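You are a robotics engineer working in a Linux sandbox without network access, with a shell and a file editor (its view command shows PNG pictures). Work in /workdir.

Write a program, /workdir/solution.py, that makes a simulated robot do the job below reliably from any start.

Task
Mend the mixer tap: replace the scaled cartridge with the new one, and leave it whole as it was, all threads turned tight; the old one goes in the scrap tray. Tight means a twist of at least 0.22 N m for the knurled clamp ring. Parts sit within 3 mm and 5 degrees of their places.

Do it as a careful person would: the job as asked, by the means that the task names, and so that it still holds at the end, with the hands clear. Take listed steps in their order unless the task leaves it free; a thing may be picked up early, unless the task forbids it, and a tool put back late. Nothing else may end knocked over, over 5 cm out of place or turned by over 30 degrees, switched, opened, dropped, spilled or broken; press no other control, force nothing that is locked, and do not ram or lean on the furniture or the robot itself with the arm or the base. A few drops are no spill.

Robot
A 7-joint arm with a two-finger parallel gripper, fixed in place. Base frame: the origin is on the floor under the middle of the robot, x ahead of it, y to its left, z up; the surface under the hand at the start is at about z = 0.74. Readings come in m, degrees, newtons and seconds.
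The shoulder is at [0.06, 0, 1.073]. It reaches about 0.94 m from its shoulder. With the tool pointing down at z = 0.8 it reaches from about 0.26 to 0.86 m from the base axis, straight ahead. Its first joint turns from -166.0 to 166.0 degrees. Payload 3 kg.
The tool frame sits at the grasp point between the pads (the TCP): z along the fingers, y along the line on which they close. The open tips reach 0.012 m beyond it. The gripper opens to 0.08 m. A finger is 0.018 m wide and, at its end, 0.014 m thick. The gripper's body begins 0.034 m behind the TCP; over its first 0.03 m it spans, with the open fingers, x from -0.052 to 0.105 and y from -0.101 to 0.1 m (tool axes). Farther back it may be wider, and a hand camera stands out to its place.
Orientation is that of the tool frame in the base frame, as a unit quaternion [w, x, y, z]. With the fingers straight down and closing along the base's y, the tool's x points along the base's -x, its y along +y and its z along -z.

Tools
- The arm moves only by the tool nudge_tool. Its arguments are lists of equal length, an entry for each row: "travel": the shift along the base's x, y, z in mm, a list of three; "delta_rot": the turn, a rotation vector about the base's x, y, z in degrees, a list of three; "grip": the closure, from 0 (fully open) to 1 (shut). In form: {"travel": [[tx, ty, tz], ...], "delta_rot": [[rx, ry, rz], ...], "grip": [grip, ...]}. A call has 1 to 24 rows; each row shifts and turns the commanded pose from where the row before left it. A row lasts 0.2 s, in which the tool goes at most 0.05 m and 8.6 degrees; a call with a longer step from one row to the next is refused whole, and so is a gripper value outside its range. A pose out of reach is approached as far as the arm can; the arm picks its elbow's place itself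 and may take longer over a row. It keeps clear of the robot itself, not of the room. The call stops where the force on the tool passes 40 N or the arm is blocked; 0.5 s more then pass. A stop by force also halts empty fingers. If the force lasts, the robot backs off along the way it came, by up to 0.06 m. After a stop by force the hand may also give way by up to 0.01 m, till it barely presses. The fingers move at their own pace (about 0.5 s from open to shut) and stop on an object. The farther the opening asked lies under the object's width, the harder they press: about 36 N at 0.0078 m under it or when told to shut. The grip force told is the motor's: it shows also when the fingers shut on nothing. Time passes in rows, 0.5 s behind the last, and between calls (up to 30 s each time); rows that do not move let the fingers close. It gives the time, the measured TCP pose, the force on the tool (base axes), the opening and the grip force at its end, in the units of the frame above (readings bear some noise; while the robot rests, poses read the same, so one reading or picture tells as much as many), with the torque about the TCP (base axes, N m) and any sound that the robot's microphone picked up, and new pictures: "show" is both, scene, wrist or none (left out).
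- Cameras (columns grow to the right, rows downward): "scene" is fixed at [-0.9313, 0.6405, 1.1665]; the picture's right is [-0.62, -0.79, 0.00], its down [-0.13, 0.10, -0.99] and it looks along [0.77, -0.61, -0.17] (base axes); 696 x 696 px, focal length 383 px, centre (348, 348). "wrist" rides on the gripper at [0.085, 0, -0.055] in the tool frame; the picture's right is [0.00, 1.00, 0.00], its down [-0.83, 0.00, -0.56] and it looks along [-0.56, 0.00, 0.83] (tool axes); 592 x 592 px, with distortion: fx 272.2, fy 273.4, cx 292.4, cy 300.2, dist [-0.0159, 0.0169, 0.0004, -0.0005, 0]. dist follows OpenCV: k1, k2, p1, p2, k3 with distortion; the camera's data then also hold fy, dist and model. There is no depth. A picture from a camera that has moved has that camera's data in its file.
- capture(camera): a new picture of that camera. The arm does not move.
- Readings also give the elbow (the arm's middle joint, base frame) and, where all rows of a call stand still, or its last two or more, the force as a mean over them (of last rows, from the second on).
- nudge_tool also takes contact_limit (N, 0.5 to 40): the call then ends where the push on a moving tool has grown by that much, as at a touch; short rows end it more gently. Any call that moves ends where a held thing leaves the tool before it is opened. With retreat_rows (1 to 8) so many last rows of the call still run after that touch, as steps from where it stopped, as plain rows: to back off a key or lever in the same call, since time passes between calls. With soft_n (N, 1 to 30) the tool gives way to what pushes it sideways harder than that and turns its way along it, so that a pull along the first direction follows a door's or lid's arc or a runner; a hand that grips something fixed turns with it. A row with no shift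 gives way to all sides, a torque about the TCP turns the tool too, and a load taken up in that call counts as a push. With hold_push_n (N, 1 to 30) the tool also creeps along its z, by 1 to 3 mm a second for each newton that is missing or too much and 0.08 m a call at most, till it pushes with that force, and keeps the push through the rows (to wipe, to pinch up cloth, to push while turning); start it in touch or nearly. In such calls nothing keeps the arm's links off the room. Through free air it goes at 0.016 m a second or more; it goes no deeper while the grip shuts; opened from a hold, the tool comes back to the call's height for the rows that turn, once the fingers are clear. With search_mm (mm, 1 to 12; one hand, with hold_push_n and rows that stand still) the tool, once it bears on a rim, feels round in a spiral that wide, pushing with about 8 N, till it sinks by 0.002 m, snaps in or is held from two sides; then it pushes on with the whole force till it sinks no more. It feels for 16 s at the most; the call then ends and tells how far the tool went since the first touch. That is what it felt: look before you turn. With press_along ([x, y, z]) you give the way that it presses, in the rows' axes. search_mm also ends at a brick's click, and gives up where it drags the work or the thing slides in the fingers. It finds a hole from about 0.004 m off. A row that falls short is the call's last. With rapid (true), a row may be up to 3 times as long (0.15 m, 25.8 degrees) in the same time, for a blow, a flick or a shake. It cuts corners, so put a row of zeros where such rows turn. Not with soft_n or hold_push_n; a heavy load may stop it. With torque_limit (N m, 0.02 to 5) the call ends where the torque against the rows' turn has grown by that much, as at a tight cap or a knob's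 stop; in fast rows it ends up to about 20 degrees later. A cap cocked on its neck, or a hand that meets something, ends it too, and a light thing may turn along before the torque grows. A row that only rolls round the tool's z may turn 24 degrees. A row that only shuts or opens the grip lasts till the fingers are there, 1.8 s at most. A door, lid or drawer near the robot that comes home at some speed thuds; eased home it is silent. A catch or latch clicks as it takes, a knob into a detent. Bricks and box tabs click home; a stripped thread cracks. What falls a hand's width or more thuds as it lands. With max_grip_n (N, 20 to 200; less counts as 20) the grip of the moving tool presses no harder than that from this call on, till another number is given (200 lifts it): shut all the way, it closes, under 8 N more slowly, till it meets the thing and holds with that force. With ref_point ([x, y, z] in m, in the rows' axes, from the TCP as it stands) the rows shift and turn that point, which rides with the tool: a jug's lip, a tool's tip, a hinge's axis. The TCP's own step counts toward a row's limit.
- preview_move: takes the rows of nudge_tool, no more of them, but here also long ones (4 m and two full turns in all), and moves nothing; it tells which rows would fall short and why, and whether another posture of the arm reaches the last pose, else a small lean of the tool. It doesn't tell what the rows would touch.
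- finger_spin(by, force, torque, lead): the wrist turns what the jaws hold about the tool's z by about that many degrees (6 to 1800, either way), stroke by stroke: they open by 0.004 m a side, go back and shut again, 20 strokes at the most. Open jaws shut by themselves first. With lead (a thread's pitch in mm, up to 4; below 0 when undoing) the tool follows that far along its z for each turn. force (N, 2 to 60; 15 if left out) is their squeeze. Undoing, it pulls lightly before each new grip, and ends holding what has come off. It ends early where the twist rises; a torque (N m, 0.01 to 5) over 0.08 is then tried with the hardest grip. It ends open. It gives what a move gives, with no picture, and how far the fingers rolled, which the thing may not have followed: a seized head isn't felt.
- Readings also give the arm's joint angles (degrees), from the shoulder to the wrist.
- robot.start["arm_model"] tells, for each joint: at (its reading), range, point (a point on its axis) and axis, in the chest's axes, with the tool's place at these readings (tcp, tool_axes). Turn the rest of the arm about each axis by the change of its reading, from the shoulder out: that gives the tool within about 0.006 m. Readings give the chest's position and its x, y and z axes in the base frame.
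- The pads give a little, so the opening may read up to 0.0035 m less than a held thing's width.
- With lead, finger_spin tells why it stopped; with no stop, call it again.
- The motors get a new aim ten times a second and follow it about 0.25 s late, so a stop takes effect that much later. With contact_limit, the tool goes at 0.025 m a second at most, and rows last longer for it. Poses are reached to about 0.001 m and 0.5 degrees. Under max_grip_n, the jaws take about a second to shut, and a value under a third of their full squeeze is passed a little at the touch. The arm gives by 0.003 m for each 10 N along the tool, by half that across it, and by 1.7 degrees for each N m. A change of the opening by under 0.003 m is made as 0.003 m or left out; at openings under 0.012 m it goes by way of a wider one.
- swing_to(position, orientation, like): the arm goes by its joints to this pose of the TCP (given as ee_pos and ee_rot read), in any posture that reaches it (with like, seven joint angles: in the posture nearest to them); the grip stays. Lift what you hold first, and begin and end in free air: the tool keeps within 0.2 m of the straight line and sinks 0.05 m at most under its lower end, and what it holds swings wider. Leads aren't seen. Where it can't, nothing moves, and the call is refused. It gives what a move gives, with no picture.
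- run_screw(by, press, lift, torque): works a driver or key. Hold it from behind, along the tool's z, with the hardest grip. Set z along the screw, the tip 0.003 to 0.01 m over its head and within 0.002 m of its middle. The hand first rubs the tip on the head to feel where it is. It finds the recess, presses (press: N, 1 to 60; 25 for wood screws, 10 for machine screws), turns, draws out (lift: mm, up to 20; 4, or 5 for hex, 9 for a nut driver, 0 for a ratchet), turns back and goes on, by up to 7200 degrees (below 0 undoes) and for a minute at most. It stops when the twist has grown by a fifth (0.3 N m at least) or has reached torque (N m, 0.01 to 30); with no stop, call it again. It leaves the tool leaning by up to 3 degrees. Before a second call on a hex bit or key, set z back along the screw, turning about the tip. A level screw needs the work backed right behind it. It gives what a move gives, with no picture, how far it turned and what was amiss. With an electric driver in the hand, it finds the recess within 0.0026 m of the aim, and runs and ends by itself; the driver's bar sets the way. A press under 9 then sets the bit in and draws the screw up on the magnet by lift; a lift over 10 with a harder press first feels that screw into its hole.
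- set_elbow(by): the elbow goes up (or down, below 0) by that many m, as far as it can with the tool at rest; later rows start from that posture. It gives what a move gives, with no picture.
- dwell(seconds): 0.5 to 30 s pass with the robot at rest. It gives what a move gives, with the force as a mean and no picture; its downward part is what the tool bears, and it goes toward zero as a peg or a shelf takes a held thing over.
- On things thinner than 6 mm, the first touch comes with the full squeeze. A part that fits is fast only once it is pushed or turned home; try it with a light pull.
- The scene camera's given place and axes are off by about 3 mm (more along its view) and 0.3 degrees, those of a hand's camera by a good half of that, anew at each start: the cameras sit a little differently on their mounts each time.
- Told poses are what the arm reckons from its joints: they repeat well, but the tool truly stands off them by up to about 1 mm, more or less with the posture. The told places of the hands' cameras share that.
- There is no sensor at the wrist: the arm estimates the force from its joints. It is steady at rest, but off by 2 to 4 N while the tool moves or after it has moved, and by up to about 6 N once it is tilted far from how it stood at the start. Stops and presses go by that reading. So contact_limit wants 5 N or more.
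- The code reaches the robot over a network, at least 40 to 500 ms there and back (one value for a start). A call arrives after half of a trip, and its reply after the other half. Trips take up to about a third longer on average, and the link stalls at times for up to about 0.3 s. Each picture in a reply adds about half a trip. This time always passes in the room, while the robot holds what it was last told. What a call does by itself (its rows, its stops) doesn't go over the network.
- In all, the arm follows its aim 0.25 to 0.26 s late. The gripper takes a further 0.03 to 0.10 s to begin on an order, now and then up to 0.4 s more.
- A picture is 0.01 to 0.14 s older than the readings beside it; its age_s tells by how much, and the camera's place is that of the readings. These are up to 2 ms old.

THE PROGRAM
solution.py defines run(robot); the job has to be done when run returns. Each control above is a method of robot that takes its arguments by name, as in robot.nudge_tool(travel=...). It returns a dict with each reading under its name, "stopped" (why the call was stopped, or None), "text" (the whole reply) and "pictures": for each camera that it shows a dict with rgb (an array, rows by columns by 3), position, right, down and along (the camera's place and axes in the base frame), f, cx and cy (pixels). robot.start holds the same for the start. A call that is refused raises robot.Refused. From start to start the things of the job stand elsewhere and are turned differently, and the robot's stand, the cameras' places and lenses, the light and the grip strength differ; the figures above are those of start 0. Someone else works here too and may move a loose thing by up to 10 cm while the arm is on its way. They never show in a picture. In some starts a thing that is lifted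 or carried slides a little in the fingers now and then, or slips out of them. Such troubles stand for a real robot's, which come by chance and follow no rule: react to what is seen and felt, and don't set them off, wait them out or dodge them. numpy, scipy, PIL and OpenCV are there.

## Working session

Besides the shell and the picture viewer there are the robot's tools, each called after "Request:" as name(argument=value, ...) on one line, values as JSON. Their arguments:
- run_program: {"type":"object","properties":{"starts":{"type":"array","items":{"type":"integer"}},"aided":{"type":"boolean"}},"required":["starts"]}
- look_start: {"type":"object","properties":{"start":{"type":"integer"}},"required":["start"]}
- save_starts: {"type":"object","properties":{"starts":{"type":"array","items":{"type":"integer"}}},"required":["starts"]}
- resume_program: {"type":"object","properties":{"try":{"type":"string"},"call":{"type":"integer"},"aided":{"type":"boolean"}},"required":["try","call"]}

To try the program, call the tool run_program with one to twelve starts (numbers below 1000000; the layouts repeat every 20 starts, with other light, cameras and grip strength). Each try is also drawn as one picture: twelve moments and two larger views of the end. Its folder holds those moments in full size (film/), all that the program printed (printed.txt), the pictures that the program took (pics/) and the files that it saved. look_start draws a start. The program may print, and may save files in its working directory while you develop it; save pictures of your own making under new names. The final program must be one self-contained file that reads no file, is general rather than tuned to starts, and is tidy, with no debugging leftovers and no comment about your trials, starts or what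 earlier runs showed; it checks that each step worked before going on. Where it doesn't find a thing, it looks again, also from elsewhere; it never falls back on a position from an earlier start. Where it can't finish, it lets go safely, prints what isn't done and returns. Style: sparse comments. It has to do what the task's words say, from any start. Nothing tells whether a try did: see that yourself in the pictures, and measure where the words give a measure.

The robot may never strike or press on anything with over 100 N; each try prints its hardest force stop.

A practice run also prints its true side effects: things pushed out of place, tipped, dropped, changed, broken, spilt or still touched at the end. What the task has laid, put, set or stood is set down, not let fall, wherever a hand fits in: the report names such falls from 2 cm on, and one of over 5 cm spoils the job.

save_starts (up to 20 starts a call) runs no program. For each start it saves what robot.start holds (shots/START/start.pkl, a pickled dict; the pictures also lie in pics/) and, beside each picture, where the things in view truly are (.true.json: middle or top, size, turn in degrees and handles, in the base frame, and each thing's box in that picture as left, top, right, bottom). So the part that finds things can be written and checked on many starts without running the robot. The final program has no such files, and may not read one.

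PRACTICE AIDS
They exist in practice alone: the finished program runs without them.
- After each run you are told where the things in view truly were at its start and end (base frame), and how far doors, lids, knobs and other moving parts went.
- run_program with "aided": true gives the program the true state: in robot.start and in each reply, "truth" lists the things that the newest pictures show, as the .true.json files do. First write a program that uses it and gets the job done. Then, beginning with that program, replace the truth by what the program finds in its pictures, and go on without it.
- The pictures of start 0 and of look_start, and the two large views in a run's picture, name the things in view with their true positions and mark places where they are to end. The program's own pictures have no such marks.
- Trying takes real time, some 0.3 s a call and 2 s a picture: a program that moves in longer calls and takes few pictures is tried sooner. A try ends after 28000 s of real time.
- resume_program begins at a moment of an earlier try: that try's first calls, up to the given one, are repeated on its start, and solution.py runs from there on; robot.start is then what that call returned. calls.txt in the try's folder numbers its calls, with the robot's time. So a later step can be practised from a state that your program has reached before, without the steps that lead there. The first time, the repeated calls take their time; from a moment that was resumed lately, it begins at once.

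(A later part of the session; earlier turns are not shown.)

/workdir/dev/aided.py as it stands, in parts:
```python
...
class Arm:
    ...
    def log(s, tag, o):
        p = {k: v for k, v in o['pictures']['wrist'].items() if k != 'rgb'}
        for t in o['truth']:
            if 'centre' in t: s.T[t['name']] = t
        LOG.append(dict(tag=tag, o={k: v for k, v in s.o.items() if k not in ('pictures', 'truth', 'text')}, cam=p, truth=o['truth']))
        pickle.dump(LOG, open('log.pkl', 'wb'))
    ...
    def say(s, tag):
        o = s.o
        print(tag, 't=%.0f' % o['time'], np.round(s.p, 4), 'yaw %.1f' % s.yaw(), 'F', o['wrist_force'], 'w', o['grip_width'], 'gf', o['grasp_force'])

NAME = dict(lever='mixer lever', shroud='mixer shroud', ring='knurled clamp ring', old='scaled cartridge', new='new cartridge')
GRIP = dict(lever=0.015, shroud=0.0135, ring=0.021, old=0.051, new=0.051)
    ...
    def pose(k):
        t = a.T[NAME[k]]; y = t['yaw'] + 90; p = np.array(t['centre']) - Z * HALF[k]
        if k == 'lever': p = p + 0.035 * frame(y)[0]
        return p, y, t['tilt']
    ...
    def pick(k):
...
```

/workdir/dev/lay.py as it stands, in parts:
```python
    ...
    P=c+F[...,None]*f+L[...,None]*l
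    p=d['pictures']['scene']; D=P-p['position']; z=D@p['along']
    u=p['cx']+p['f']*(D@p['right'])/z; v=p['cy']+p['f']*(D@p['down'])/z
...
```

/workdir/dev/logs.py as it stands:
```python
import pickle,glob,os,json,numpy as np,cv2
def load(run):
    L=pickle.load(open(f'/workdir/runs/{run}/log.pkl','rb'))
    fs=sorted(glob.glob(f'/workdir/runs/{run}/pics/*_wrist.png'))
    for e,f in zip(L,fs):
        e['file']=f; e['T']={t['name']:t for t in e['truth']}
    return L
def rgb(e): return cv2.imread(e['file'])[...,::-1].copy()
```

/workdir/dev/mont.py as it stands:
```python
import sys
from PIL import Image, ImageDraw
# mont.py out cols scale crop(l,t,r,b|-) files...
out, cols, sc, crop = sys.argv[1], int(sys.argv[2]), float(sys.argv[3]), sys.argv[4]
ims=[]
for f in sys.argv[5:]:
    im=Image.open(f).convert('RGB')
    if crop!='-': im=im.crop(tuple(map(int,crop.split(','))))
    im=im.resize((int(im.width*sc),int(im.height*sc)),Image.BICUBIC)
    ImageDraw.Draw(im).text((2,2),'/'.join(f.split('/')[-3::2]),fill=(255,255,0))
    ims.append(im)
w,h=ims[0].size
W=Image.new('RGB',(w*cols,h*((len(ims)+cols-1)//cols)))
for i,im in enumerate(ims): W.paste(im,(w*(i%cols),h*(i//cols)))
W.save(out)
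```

View /tmp/a.png

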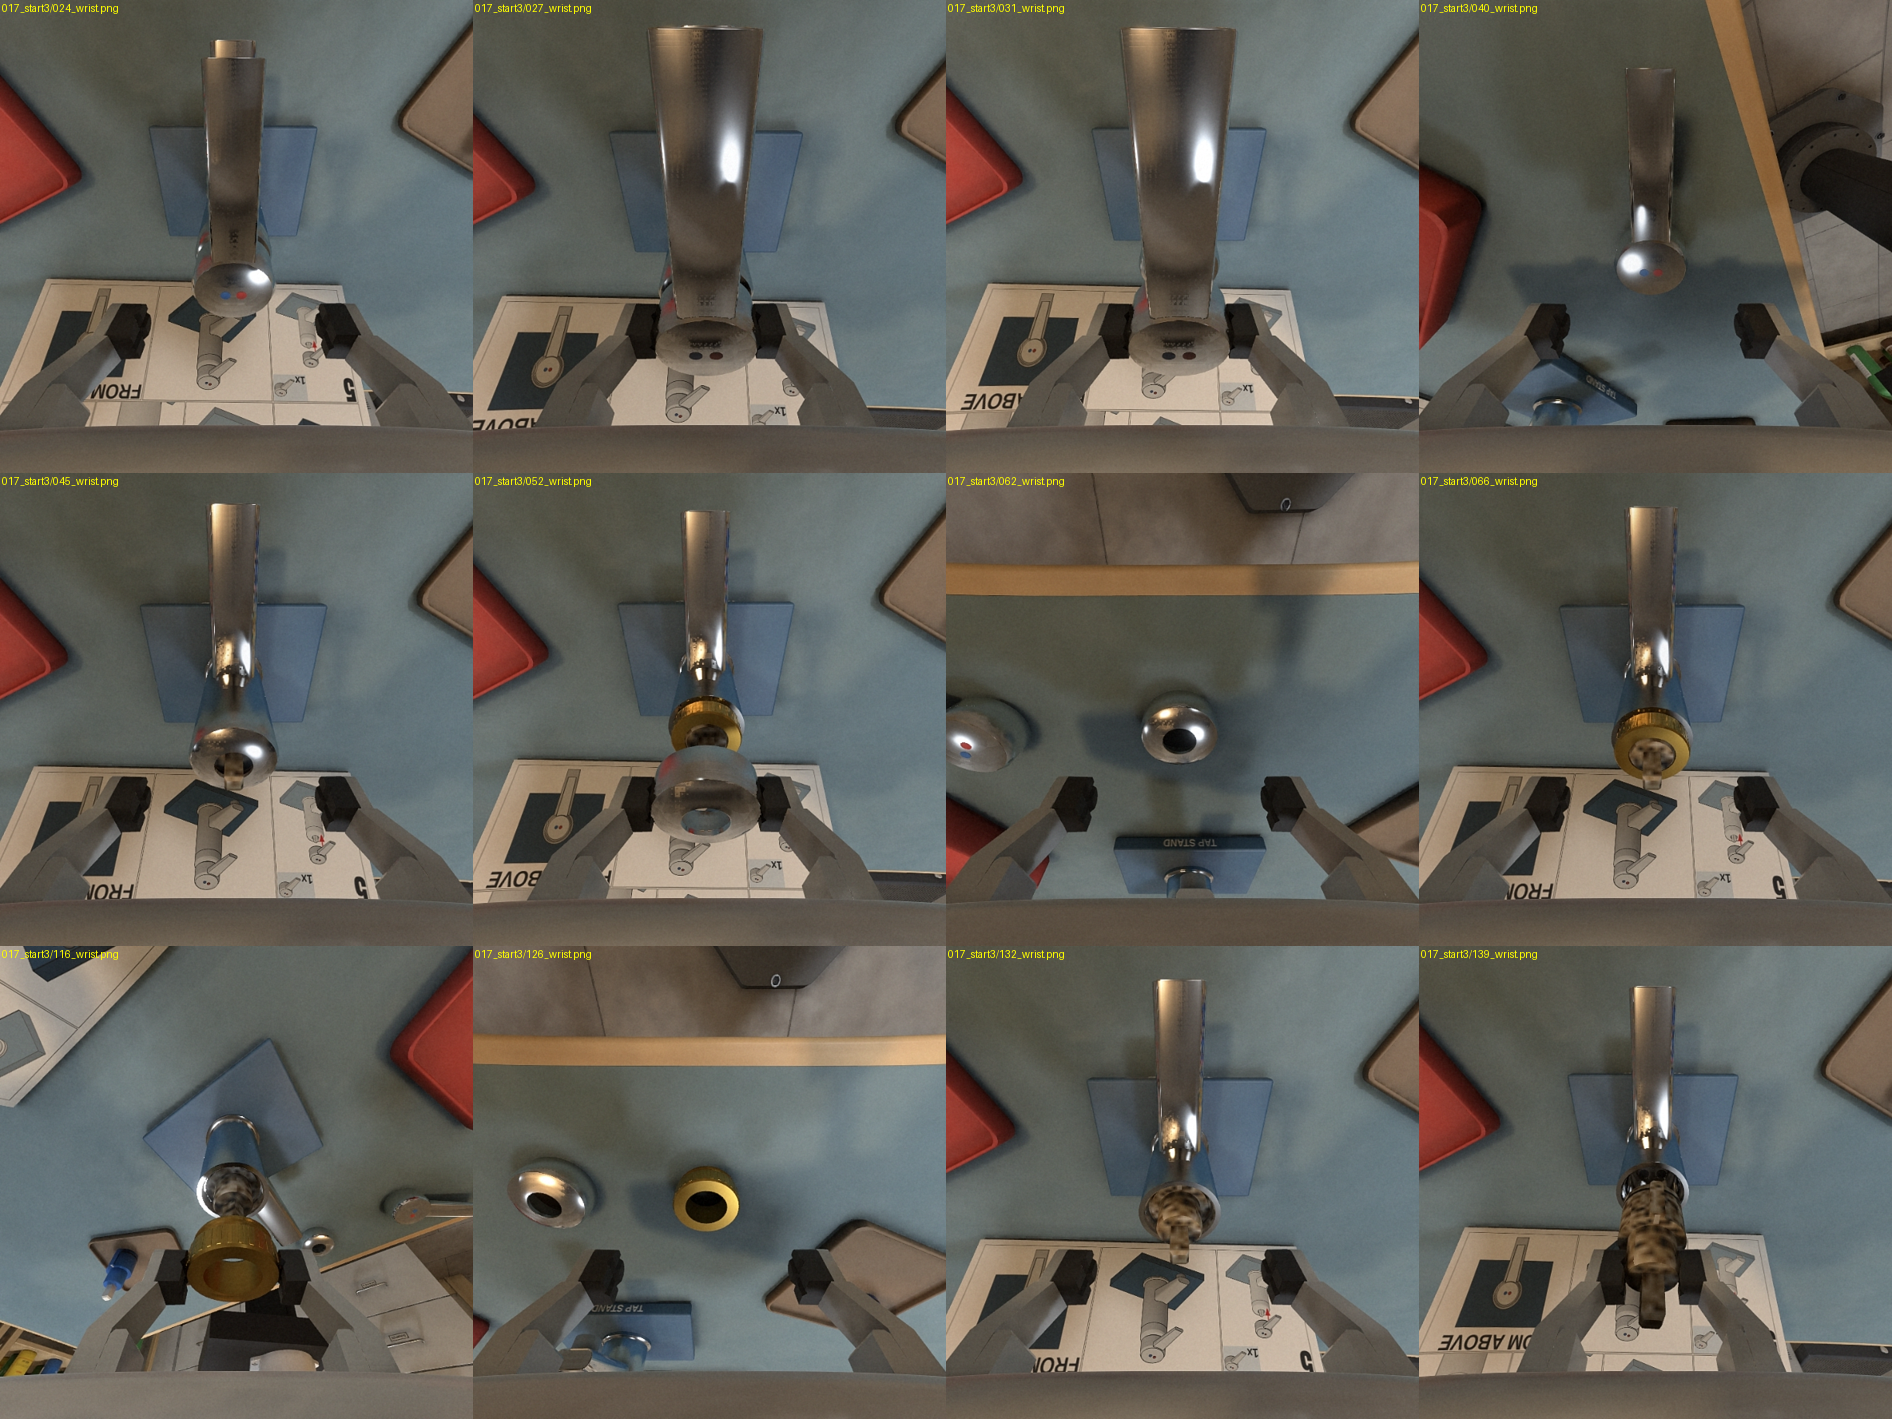

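View /tmp/b.png

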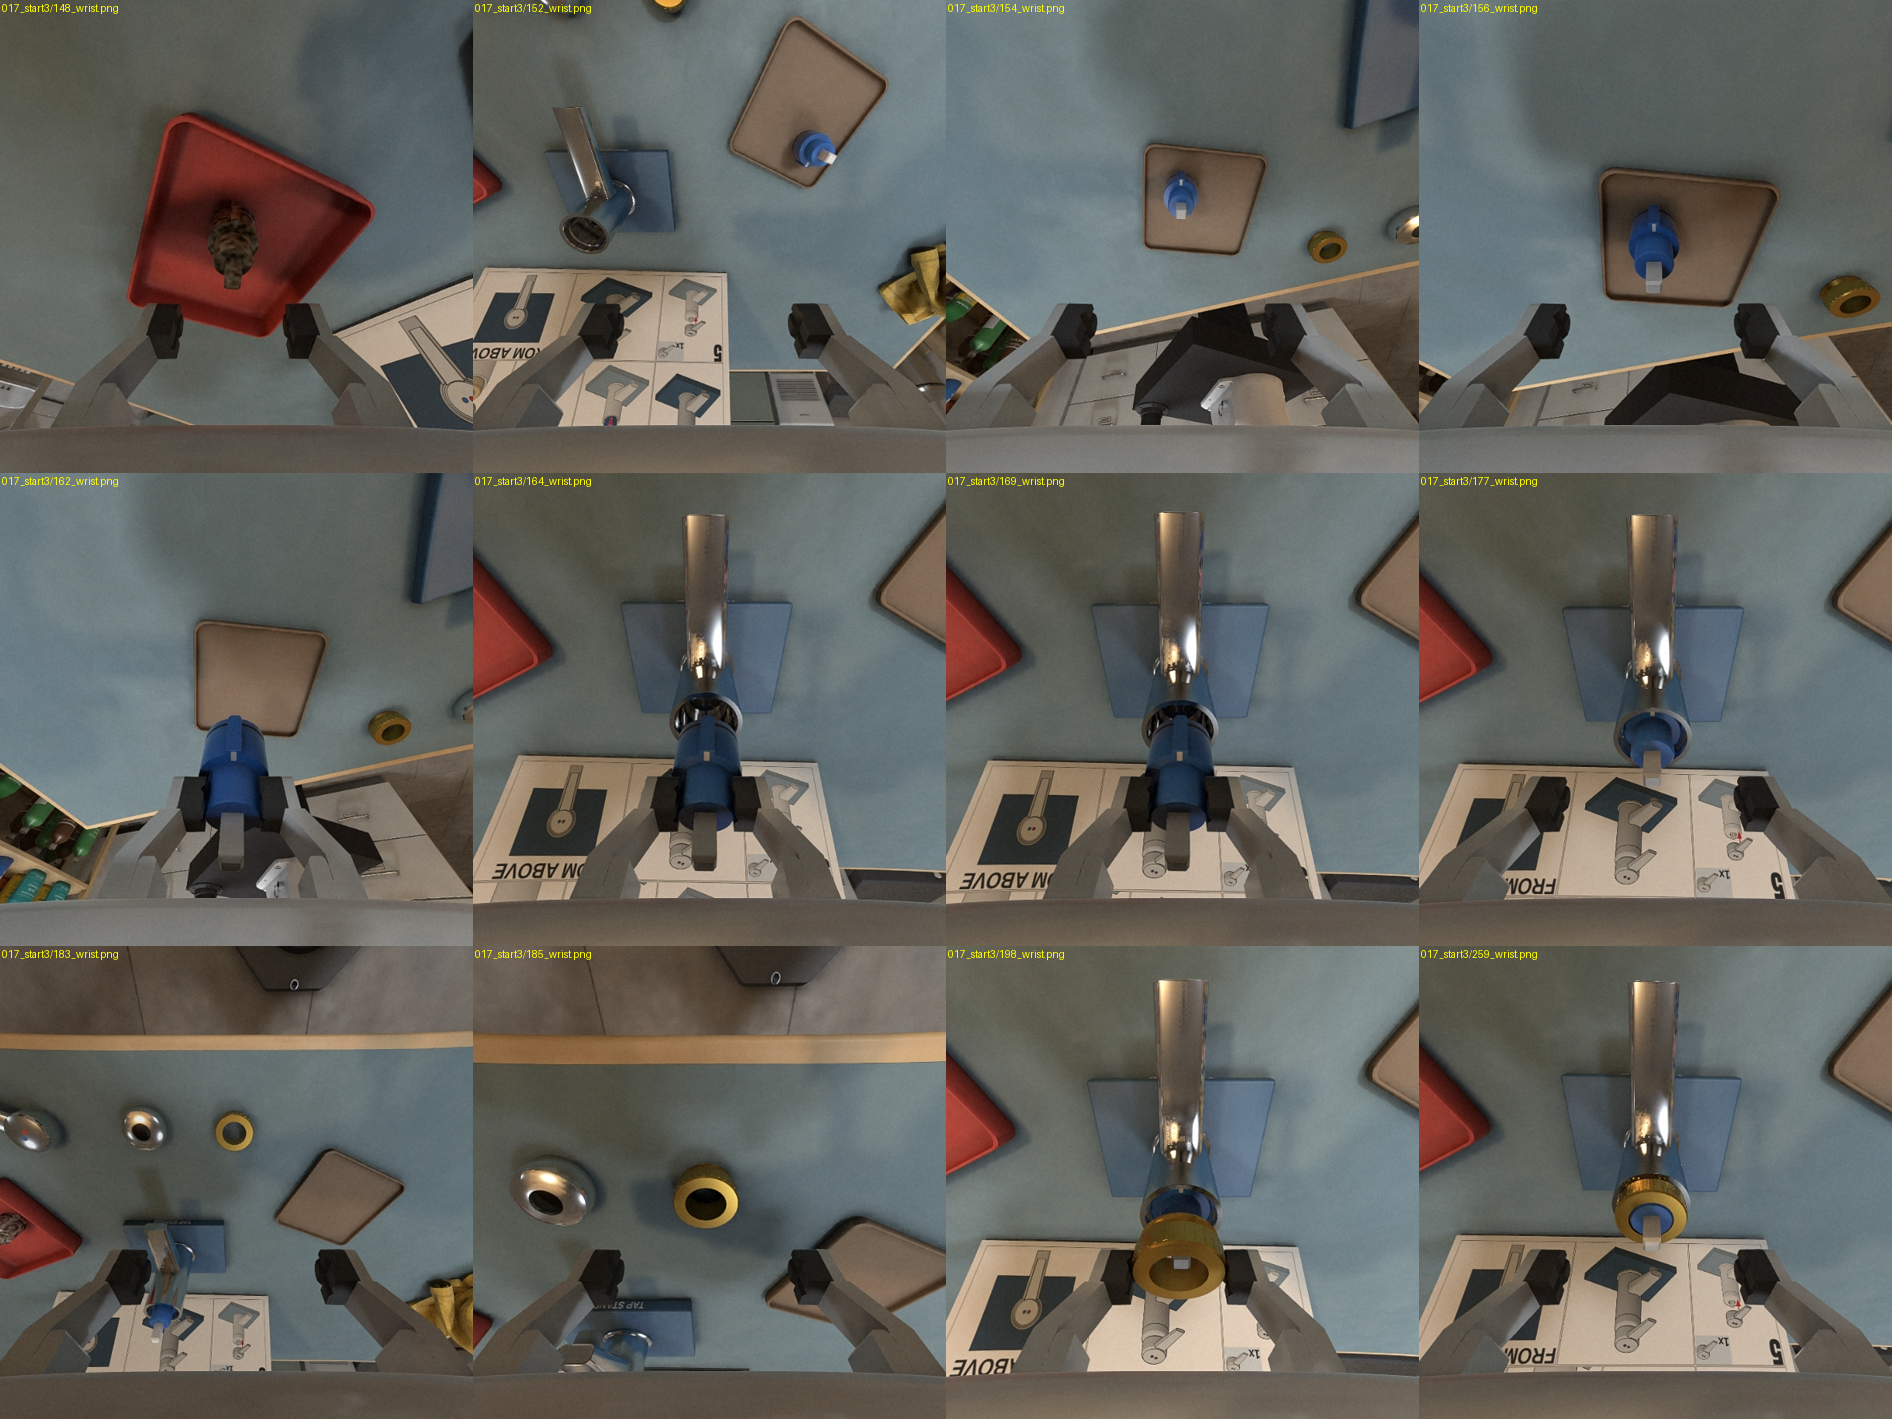

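```bash
cd /workdir; cat > dev/pick.py <<'E'
import sys; sys.path.insert(0,'/workdir/dev')
from logs import *
# pick.py runs(,) tags(,)  -> files
out=[]
for r in sys.argv[1].split(','):
    L=load(r)
    for t in sys.argv[2].split(','):
        n=-1
        if '#' in t: t,n=t.split('#'); n=int(n)
        m=[e['file'] for e in L if e['tag']==t]
        out.append(m[n] if m else L[0]['file'])
print(' '.join(out))
E
python3 dev/mont.py /tmp/a.png 5 0.65 - $(python3 dev/pick.py 017_start5,017_start9,017_start12,016_start1 "overview,calib,on tap old,approach shroud,approach lever")
```

```text
(no output)
```

View /tmp/a.png

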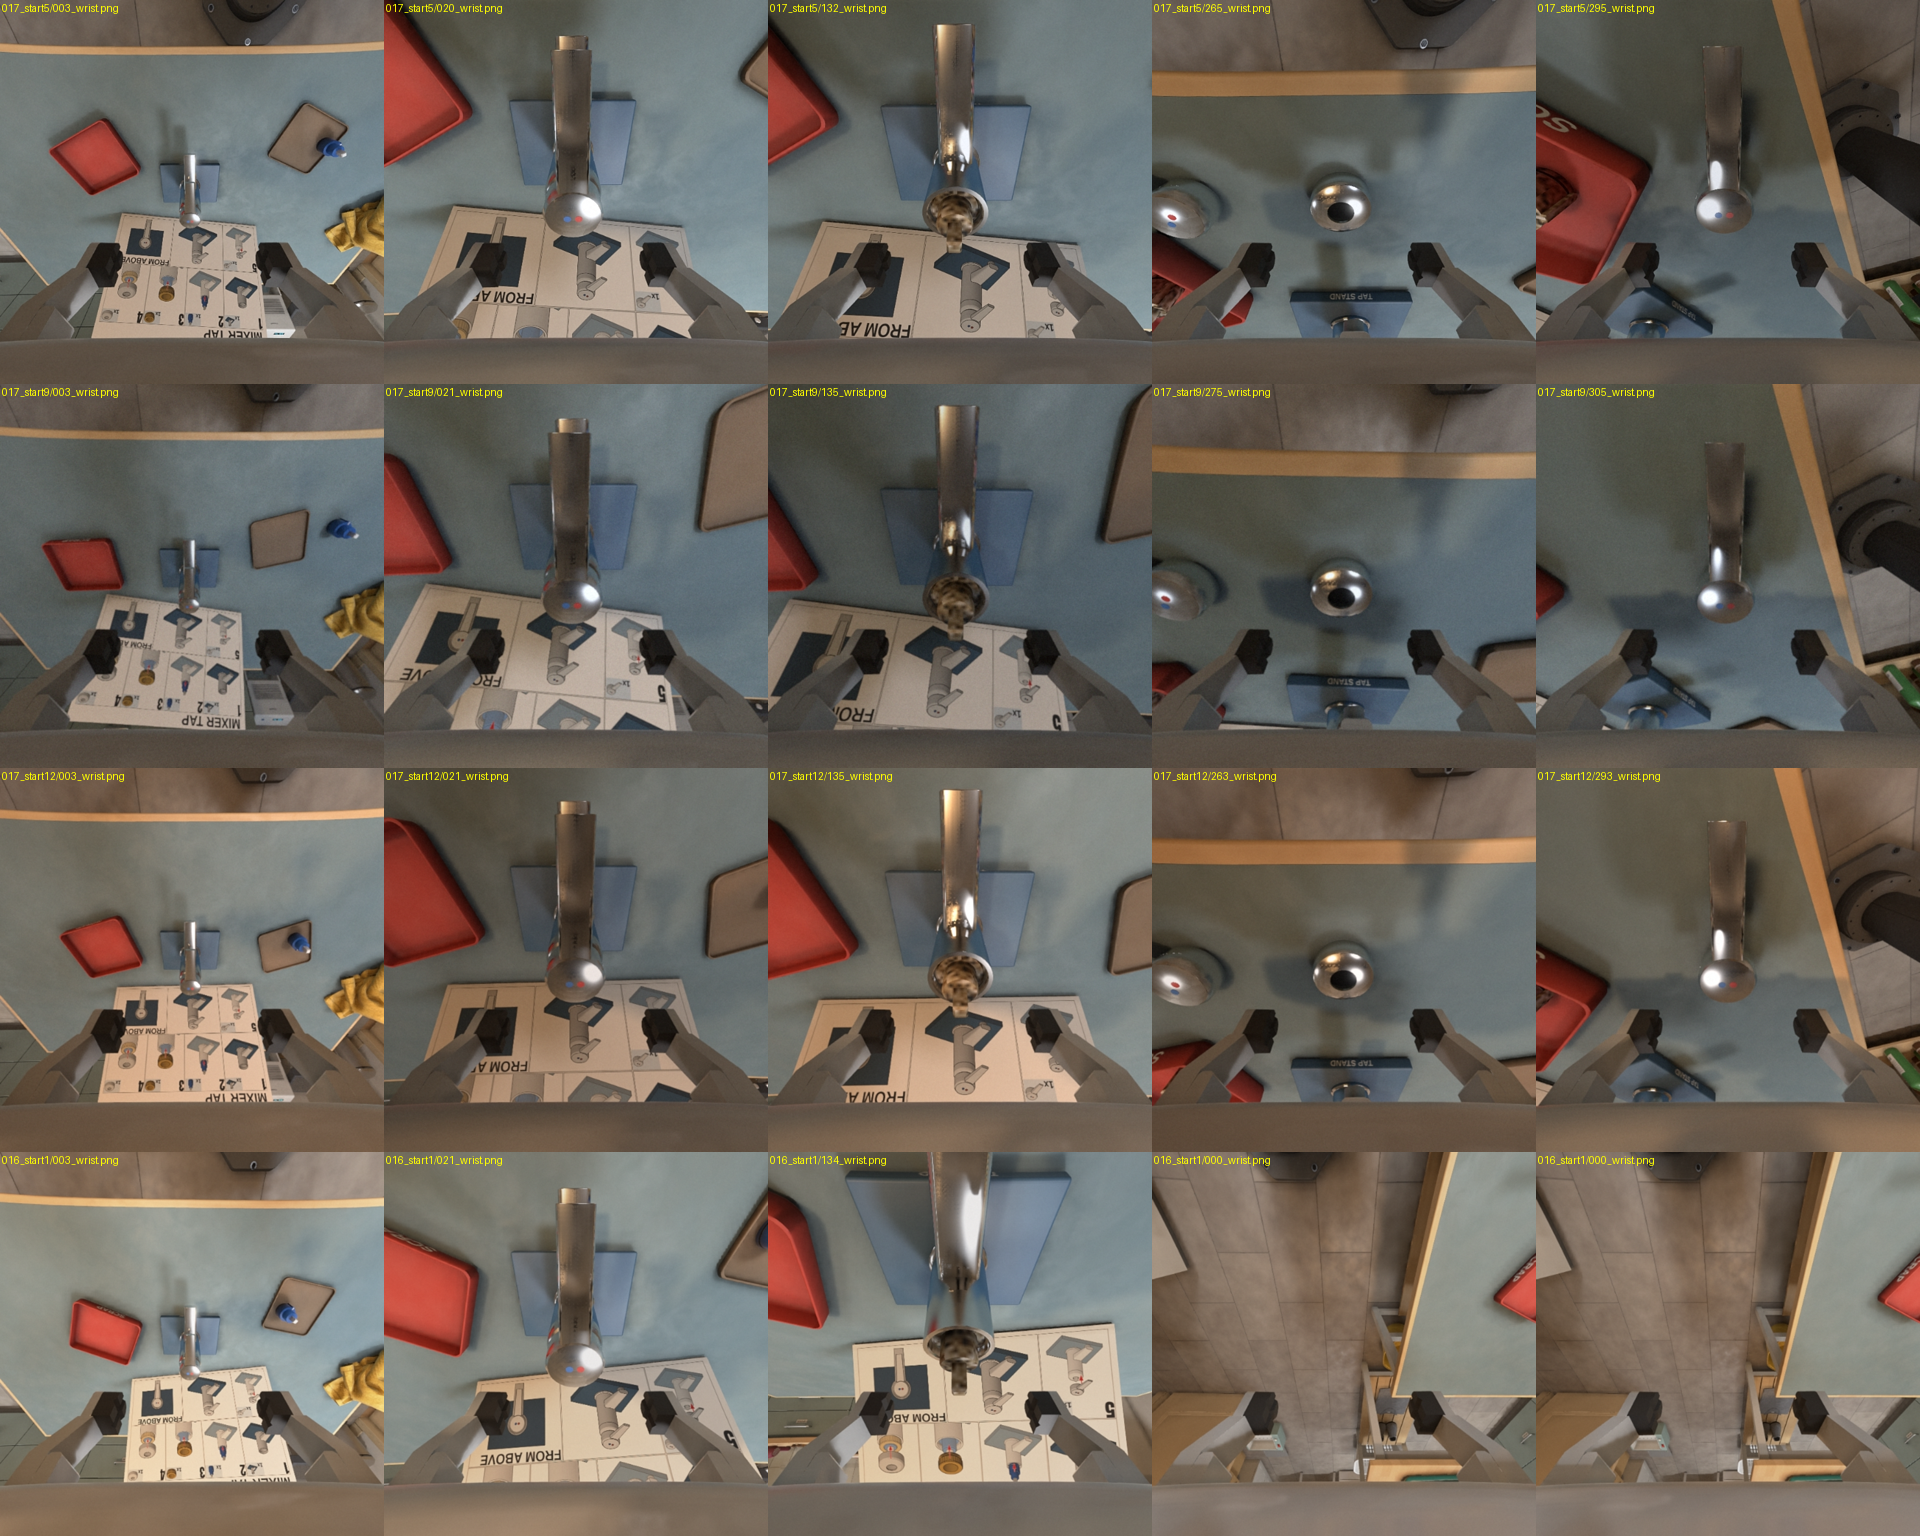

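```bash
cd /workdir; python3 dev/mont.py /tmp/a.png 4 2 172,230,412,520 $(python3 dev/pick.py 017_start5 "up new,over new,over ring,up shroud,over shroud,over lever,fitted new,fitted ring,fitted shroud,fitted lever,approach new,approach shroud")
```

```text
(no output)
```

View /tmp/a.png

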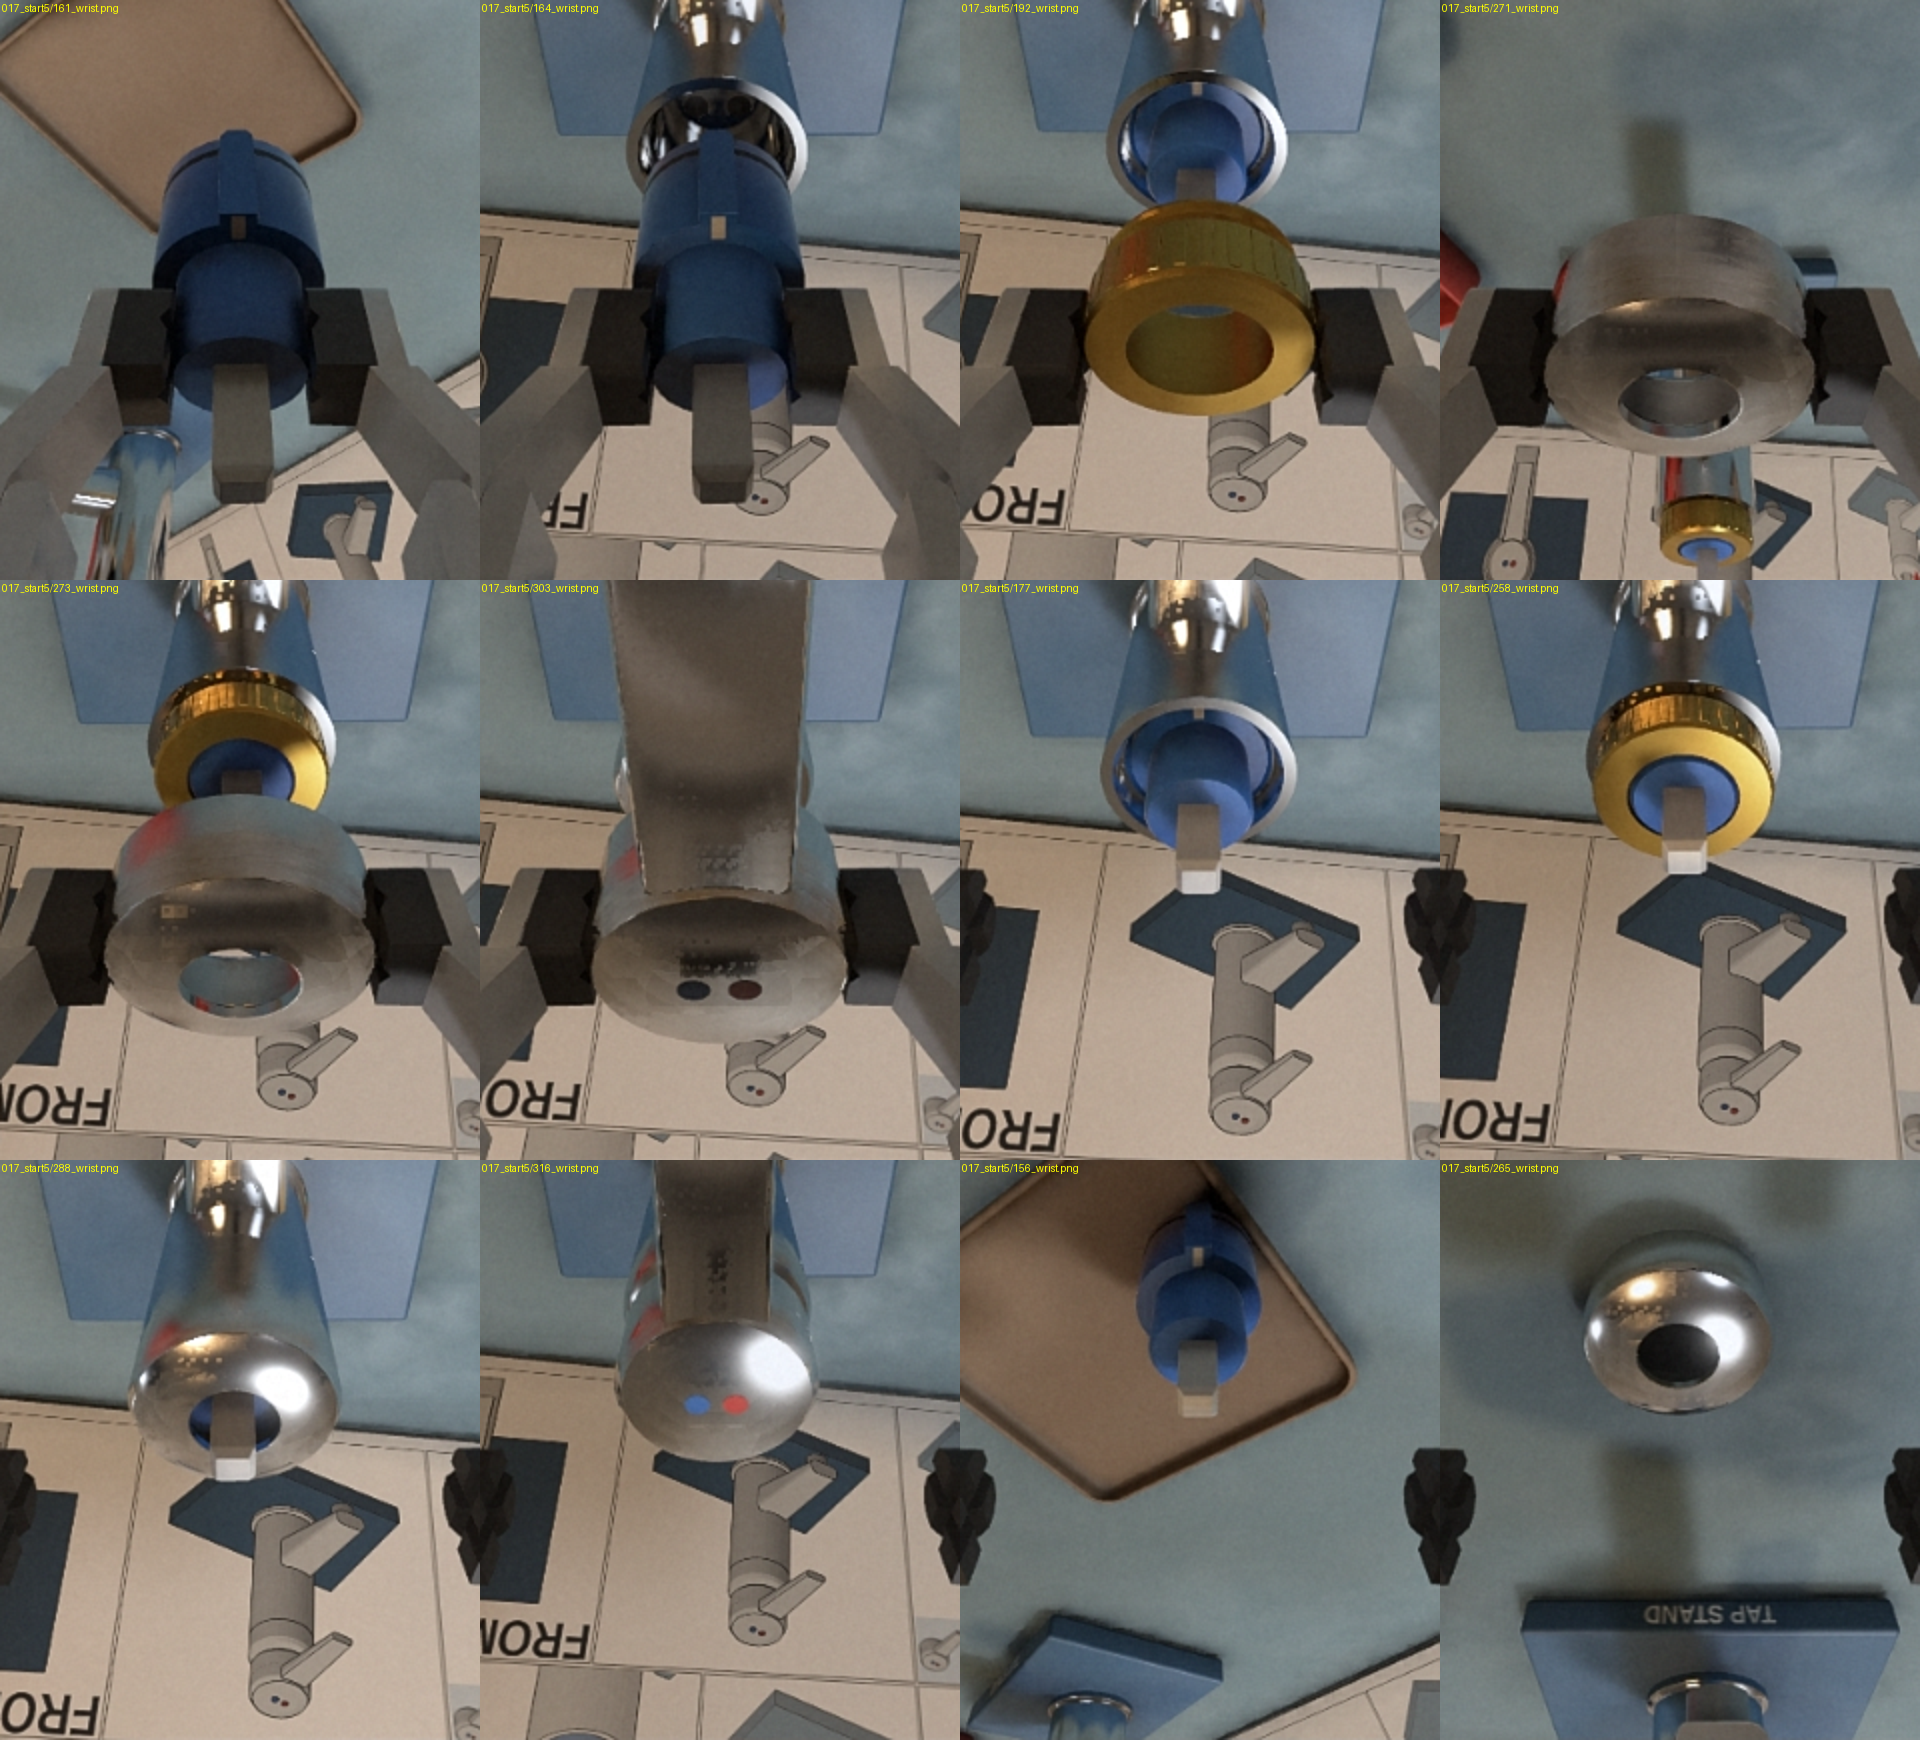

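```bash
cd /workdir; cat > dev/vis.py <<'E'
import math
import cv2
import numpy as np
from scipy.optimize import least_squares
from scipy.spatial.transform import Rotation as Rot

MM = 1e-3
X, Y, Z = np.eye(3)


def turn(yaw):
    return Rot.from_euler('z', yaw, degrees=True)


def wrap(angle):
    return (angle + 180) % 360 - 180


def unit(v):
    return v / np.linalg.norm(v, axis=-1, keepdims=True)


def attitude(pose):
    """A pose is x, y, z of the foot, yaw, and a lean as a rotation vector about x and y."""
    return Rot.from_rotvec([pose[4], pose[5], 0], degrees=True) * turn(pose[3])


def place(pose, points):
    return points @ attitude(pose).as_matrix().T + pose[:3]


def sample(image, uv):
    flat = uv.reshape(-1, 2).astype(np.float32)
    grid = np.resize(flat, (len(flat) // 1024 + 1, 1024, 2))
    out = cv2.remap(image, grid, None, cv2.INTER_LINEAR)
    return out.reshape(-1, *image.shape[2:])[:len(flat)].reshape(*uv.shape[:-1], *image.shape[2:])


class View:
    """A picture and its camera, corrected by mount (a shift and a turn in the camera's axes)."""

    def __init__(self, picture, mount=np.zeros(6)):
        self.picture = picture
        self.focal = np.array([picture['f'], picture.get('fy', picture['f'])])
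        self.centre = np.array([picture['cx'], picture['cy']])
        self.dist = np.array(picture.get('dist', np.zeros(5)), float)
        self.set_mount(mount)
        r, g, b = np.log(cv2.GaussianBlur(picture['rgb'].astype(np.float32), (0, 0), 0.7) + 12).transpose(2, 0, 1)
        tint = cv2.GaussianBlur(np.dstack([r - g, b - g]), (0, 0), 0.7)
        self.colour = np.dstack([(r + g + b) / 3, tint])
        weighted = self.colour * np.float32([1, 2.5, 2.5])
        self.gx = cv2.Scharr(weighted, -1, 1, 0) / 32
        self.gy = cv2.Scharr(weighted, -1, 0, 1) / 32

    def set_mount(self, mount):
        axes = np.array([self.picture[k] for k in ('right', 'down', 'along')], float)
        self.eye = self.picture['position'] + mount[:3] @ axes
        self.axes = Rot.from_rotvec(mount[3:], degrees=True).as_matrix() @ axes

    def project(self, points):
        q = (points - self.eye) @ self.axes.T
        x, y = np.moveaxis(np.clip(q[..., :2] / np.maximum(q[..., 2:], 1e-4), -2, 2), -1, 0)
        k1, k2, p1, p2 = self.dist[:4]
        r2 = x * x + y * y
        k = 1 + r2 * (k1 + r2 * k2)
        bent = [x * k + 2 * p1 * x * y + p2 * (r2 + 2 * x * x), y * k + 2 * p2 * x * y + p1 * (r2 + 2 * y * y)]
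        return np.stack(bent, -1) * self.focal + self.centre

    def hit(self, uv, z):
        """Where the rays of these pixels meet the level z."""
        uv = np.asarray(uv, float)
        xy = cv2.undistortPoints(((uv - self.centre) / self.focal).reshape(-1, 1, 2), np.eye(3), self.dist)
        ray = (np.c_[xy[:, 0], np.ones(len(xy))] @ self.axes).reshape(*uv.shape[:-1], 3)
        return self.eye + ray * (z - self.eye[2]) / ray[..., 2:]

    def edge(self, uv, normal):
        """How sharply the picture changes across the normal rather than along it."""
        gx, gy = sample(self.gx, uv), sample(self.gy, uv)
        nx, ny = normal[..., :1], normal[..., 1:]
        across = np.linalg.norm(gx * nx + gy * ny, axis=-1)
        return np.maximum(across - np.linalg.norm(gx * ny - gy * nx, axis=-1), 0)

    def wires(self, segments):
        uv = self.project(segments)
        return uv[..., 0, :], unit(uv[..., 1, :] - uv[..., 0, :] + 1e-12)[..., ::-1] * [1, -1]


def circle(r, z, n=48, x=0.0, y=0.0):
    a = np.linspace(0, 2 * np.pi, n, endpoint=False)[:, None] + [0, 0.001]
    return np.stack([x + r * np.cos(a), y + r * np.sin(a), z + 0 * a], -1)


def line(a, b, n=12):
    t = np.linspace(0.08, 0.92, n)[:, None, None] + [[0], [0.001]]
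    return np.array(a) * (1 - t) + np.array(b) * t


def rectangle(x0, x1, y, z, n=12):
    c = [(x0, -y, z), (x1, -y, z), (x1, y, z), (x0, y, z)]
    return np.vstack([line(c[i - 1], c[i], n) for i in range(4)])


class Shape:
    """Edges of a thing in mm, with the drums (r, z0, z1) and blocks (x0, x1, y, z0, z1) that hide them."""

    def __init__(self, wires, drums=(), blocks=(), outlined=()):
        self.wires, self.outlined = np.vstack(wires), outlined
        self.drums, self.blocks = [*drums, *outlined], blocks

    def inside(self, p):
        x, y, z = np.moveaxis(p, -1, 0)
        radius, solid = np.hypot(x, y), np.zeros(x.shape, bool)
        for r, z0, z1 in self.drums:
            solid |= (radius < r - 0.1) & (z > z0) & (z < z1 - 0.1)
        for x0, x1, half, z0, z1 in self.blocks:
            solid |= (x > x0) & (x < x1) & (abs(y) < half - 0.1) & (z > z0) & (z < z1 - 0.1)
        return solid

    def edges(self, pose, view):
        eye = attitude(pose).inv().apply(view.eye - pose[:3]) / MM
        segments = [self.wires]
        far, bearing = math.hypot(*eye[:2]), math.atan2(eye[1], eye[0])
        for r, z0, z1 in self.outlined:
            for side in (-1, 1) if far > 1.5 * r else ():
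                a = bearing + side * math.acos(r / far)
                x, y = r * math.cos(a), r * math.sin(a)
                segments.append(line((x, y, z0), (x, y, z1), 8))
        segments = np.vstack(segments)
        p = segments[:, 0]
        rays = p[:, None] + unit(eye - p)[:, None] * np.geomspace(0.8, 170, 50)[:, None]
        seen = ~self.inside(rays).any(1) & view.free(place(pose, p * MM))
        return segments[seen] * MM


def match(view, segments, reach):
    """For each segment: the nearest clear edge within reach (px), its normal and a weight."""
    uv, normal = view.wires(segments)
    steps = np.arange(-reach - 1, reach + 1.01, 0.5)
    s = view.edge(uv[:, None] + steps[:, None] * normal[:, None], normal[:, None])
    mid, before, after = s[:, 1:-1], s[:, :-2], s[:, 2:]
    peak = (mid >= before) & (mid > after)
    merit = peak * mid / (mid + 0.04) * np.exp(-0.5 * (steps[1:-1] / reach) ** 2)
    i, j = np.arange(len(s)), merit.argmax(1)
    a, b, c = before[i, j], mid[i, j], after[i, j]
    shift = steps[1:-1][j] + 0.25 * (a - c) / np.minimum(a - 2 * b + c, -1e-6) * peak[i, j]
    return uv + shift[:, None] * normal, normal, peak[i, j] * b ** 2 / (b ** 2 + 0.025 ** 2)
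E
cat > dev/off.py <<'E'
import sys; sys.path.insert(0,'/workdir/dev')
from logs import *
from vis import *
import vis
def free(self, p):
    uv=self.project(p); ok=(uv>3).all(-1)&(uv[...,0]<588)&(uv[...,1]<520)
    q=(p-self.tcp)@self.tool; e=(self.eye-self.tcp)@self.tool
    # fingers
    for x in (0.009,0.0,-0.009):
        t=(x-e[0])/(q[...,0]-e[0]+1e-9); h=e+(q-e)*t[...,None]
        ok&=~((t>0)&(t<1)&(h[...,2]<0.013)&(abs(h[...,1])>self.w/2-0.0005)&(abs(h[...,1])<self.w/2+0.016+np.maximum(0,-h[...,2])*1.0))
    return ok
View.free=free
NAME = dict(lever='mixer lever', shroud='mixer shroud', ring='knurled clamp ring', old='scaled cartridge', new='new cartridge')
HALF = dict(lever=0.015, shroud=0.0095, ring=0.0095, old=0.034, new=0.034)
def mkview(e,mount=np.zeros(6)):
    v=View(dict(e['cam'],rgb=rgb(e)),mount); w,x,y,z=e['o']['ee_rot']
    v.tcp=np.array(e['o']['ee_pos']); v.tool=Rot.from_quat([x,y,z,w]).as_matrix(); v.w=e['o']['grip_width']; v.e=e
    return v
def tpose(e,k):
    if k=='tap':
        t=e['T']['mixer tap body']; y=t['yaw']+90; p=np.array(t['centre'])+turn(y).apply(X)*0.0265; p[2]=0.74
        return np.r_[p,y,0,0]
    t=e['T'][NAME[k]]; y=t['yaw']+90; p=np.array(t['centre'])-Z*HALF[k]
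    if k=='lever': p=p+0.035*turn(y).apply(X)
    return np.r_[p,y,0,0]
def draw(v,items,sc=3,pad=25,size=None):
    U=[v.project(place(p,s.edges(p,v))[:,0]) for s,p in items]
    A=np.vstack(U); c=(A.min(0)+A.max(0))/2; h=size or (A.max(0)-A.min(0)).max()/2+pad
    k=240/h
    M=np.array([[k,0,240-k*c[0]],[0,k,240-k*c[1]]])
    im=cv2.warpAffine(v.picture['rgb'],M,(480,480),flags=cv2.INTER_CUBIC)
    im=(255*(im/255.)**0.7).astype('u1')
    for u in A: cv2.circle(im,tuple(np.round((M@np.r_[u,1])*16).astype(int).tolist()),14,(0,255,0),-1,cv2.LINE_AA,4)
    return im
def save(ims,f,cols=4):
    ims=ims+[ims[0]*0]*(-len(ims)%cols)
    cv2.imwrite(f,np.vstack([np.hstack(ims[i:i+cols]) for i in range(0,len(ims),cols)])[...,::-1])
E
cat > dev/d1.py <<'E'
from off import *
def tap(d=(55,75,14)):
    return Shape([rectangle(-d[0],d[0],d[1],d[2],24)],drums=[(28,14,20),(24,14,158)],blocks=[(-110,0,15,35,75),(-95,0,14,140,160)])
def lever(d=(22,26,4.5,2.5,30)):
    return Shape([circle(d[0],d[1]),circle(d[3],d[4],12,0,d[2]),circle(d[3],d[4],12,0,-d[2])],outlined=[(22,0,d[1])])
L=load('017_start5'); ims=[]
for e in L[1:10]:
    v=mkview(e); c=tpose(L[1],'shroud'); c[2]=0.74
    ims.append(draw(v,[(tap(),c),(lever(),c+np.r_[0,0,0.128,0,0,0])]))
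save(ims[:8],'/tmp/a.png')
E
cd dev; python3 d1.py
```

```text
(no output)
```

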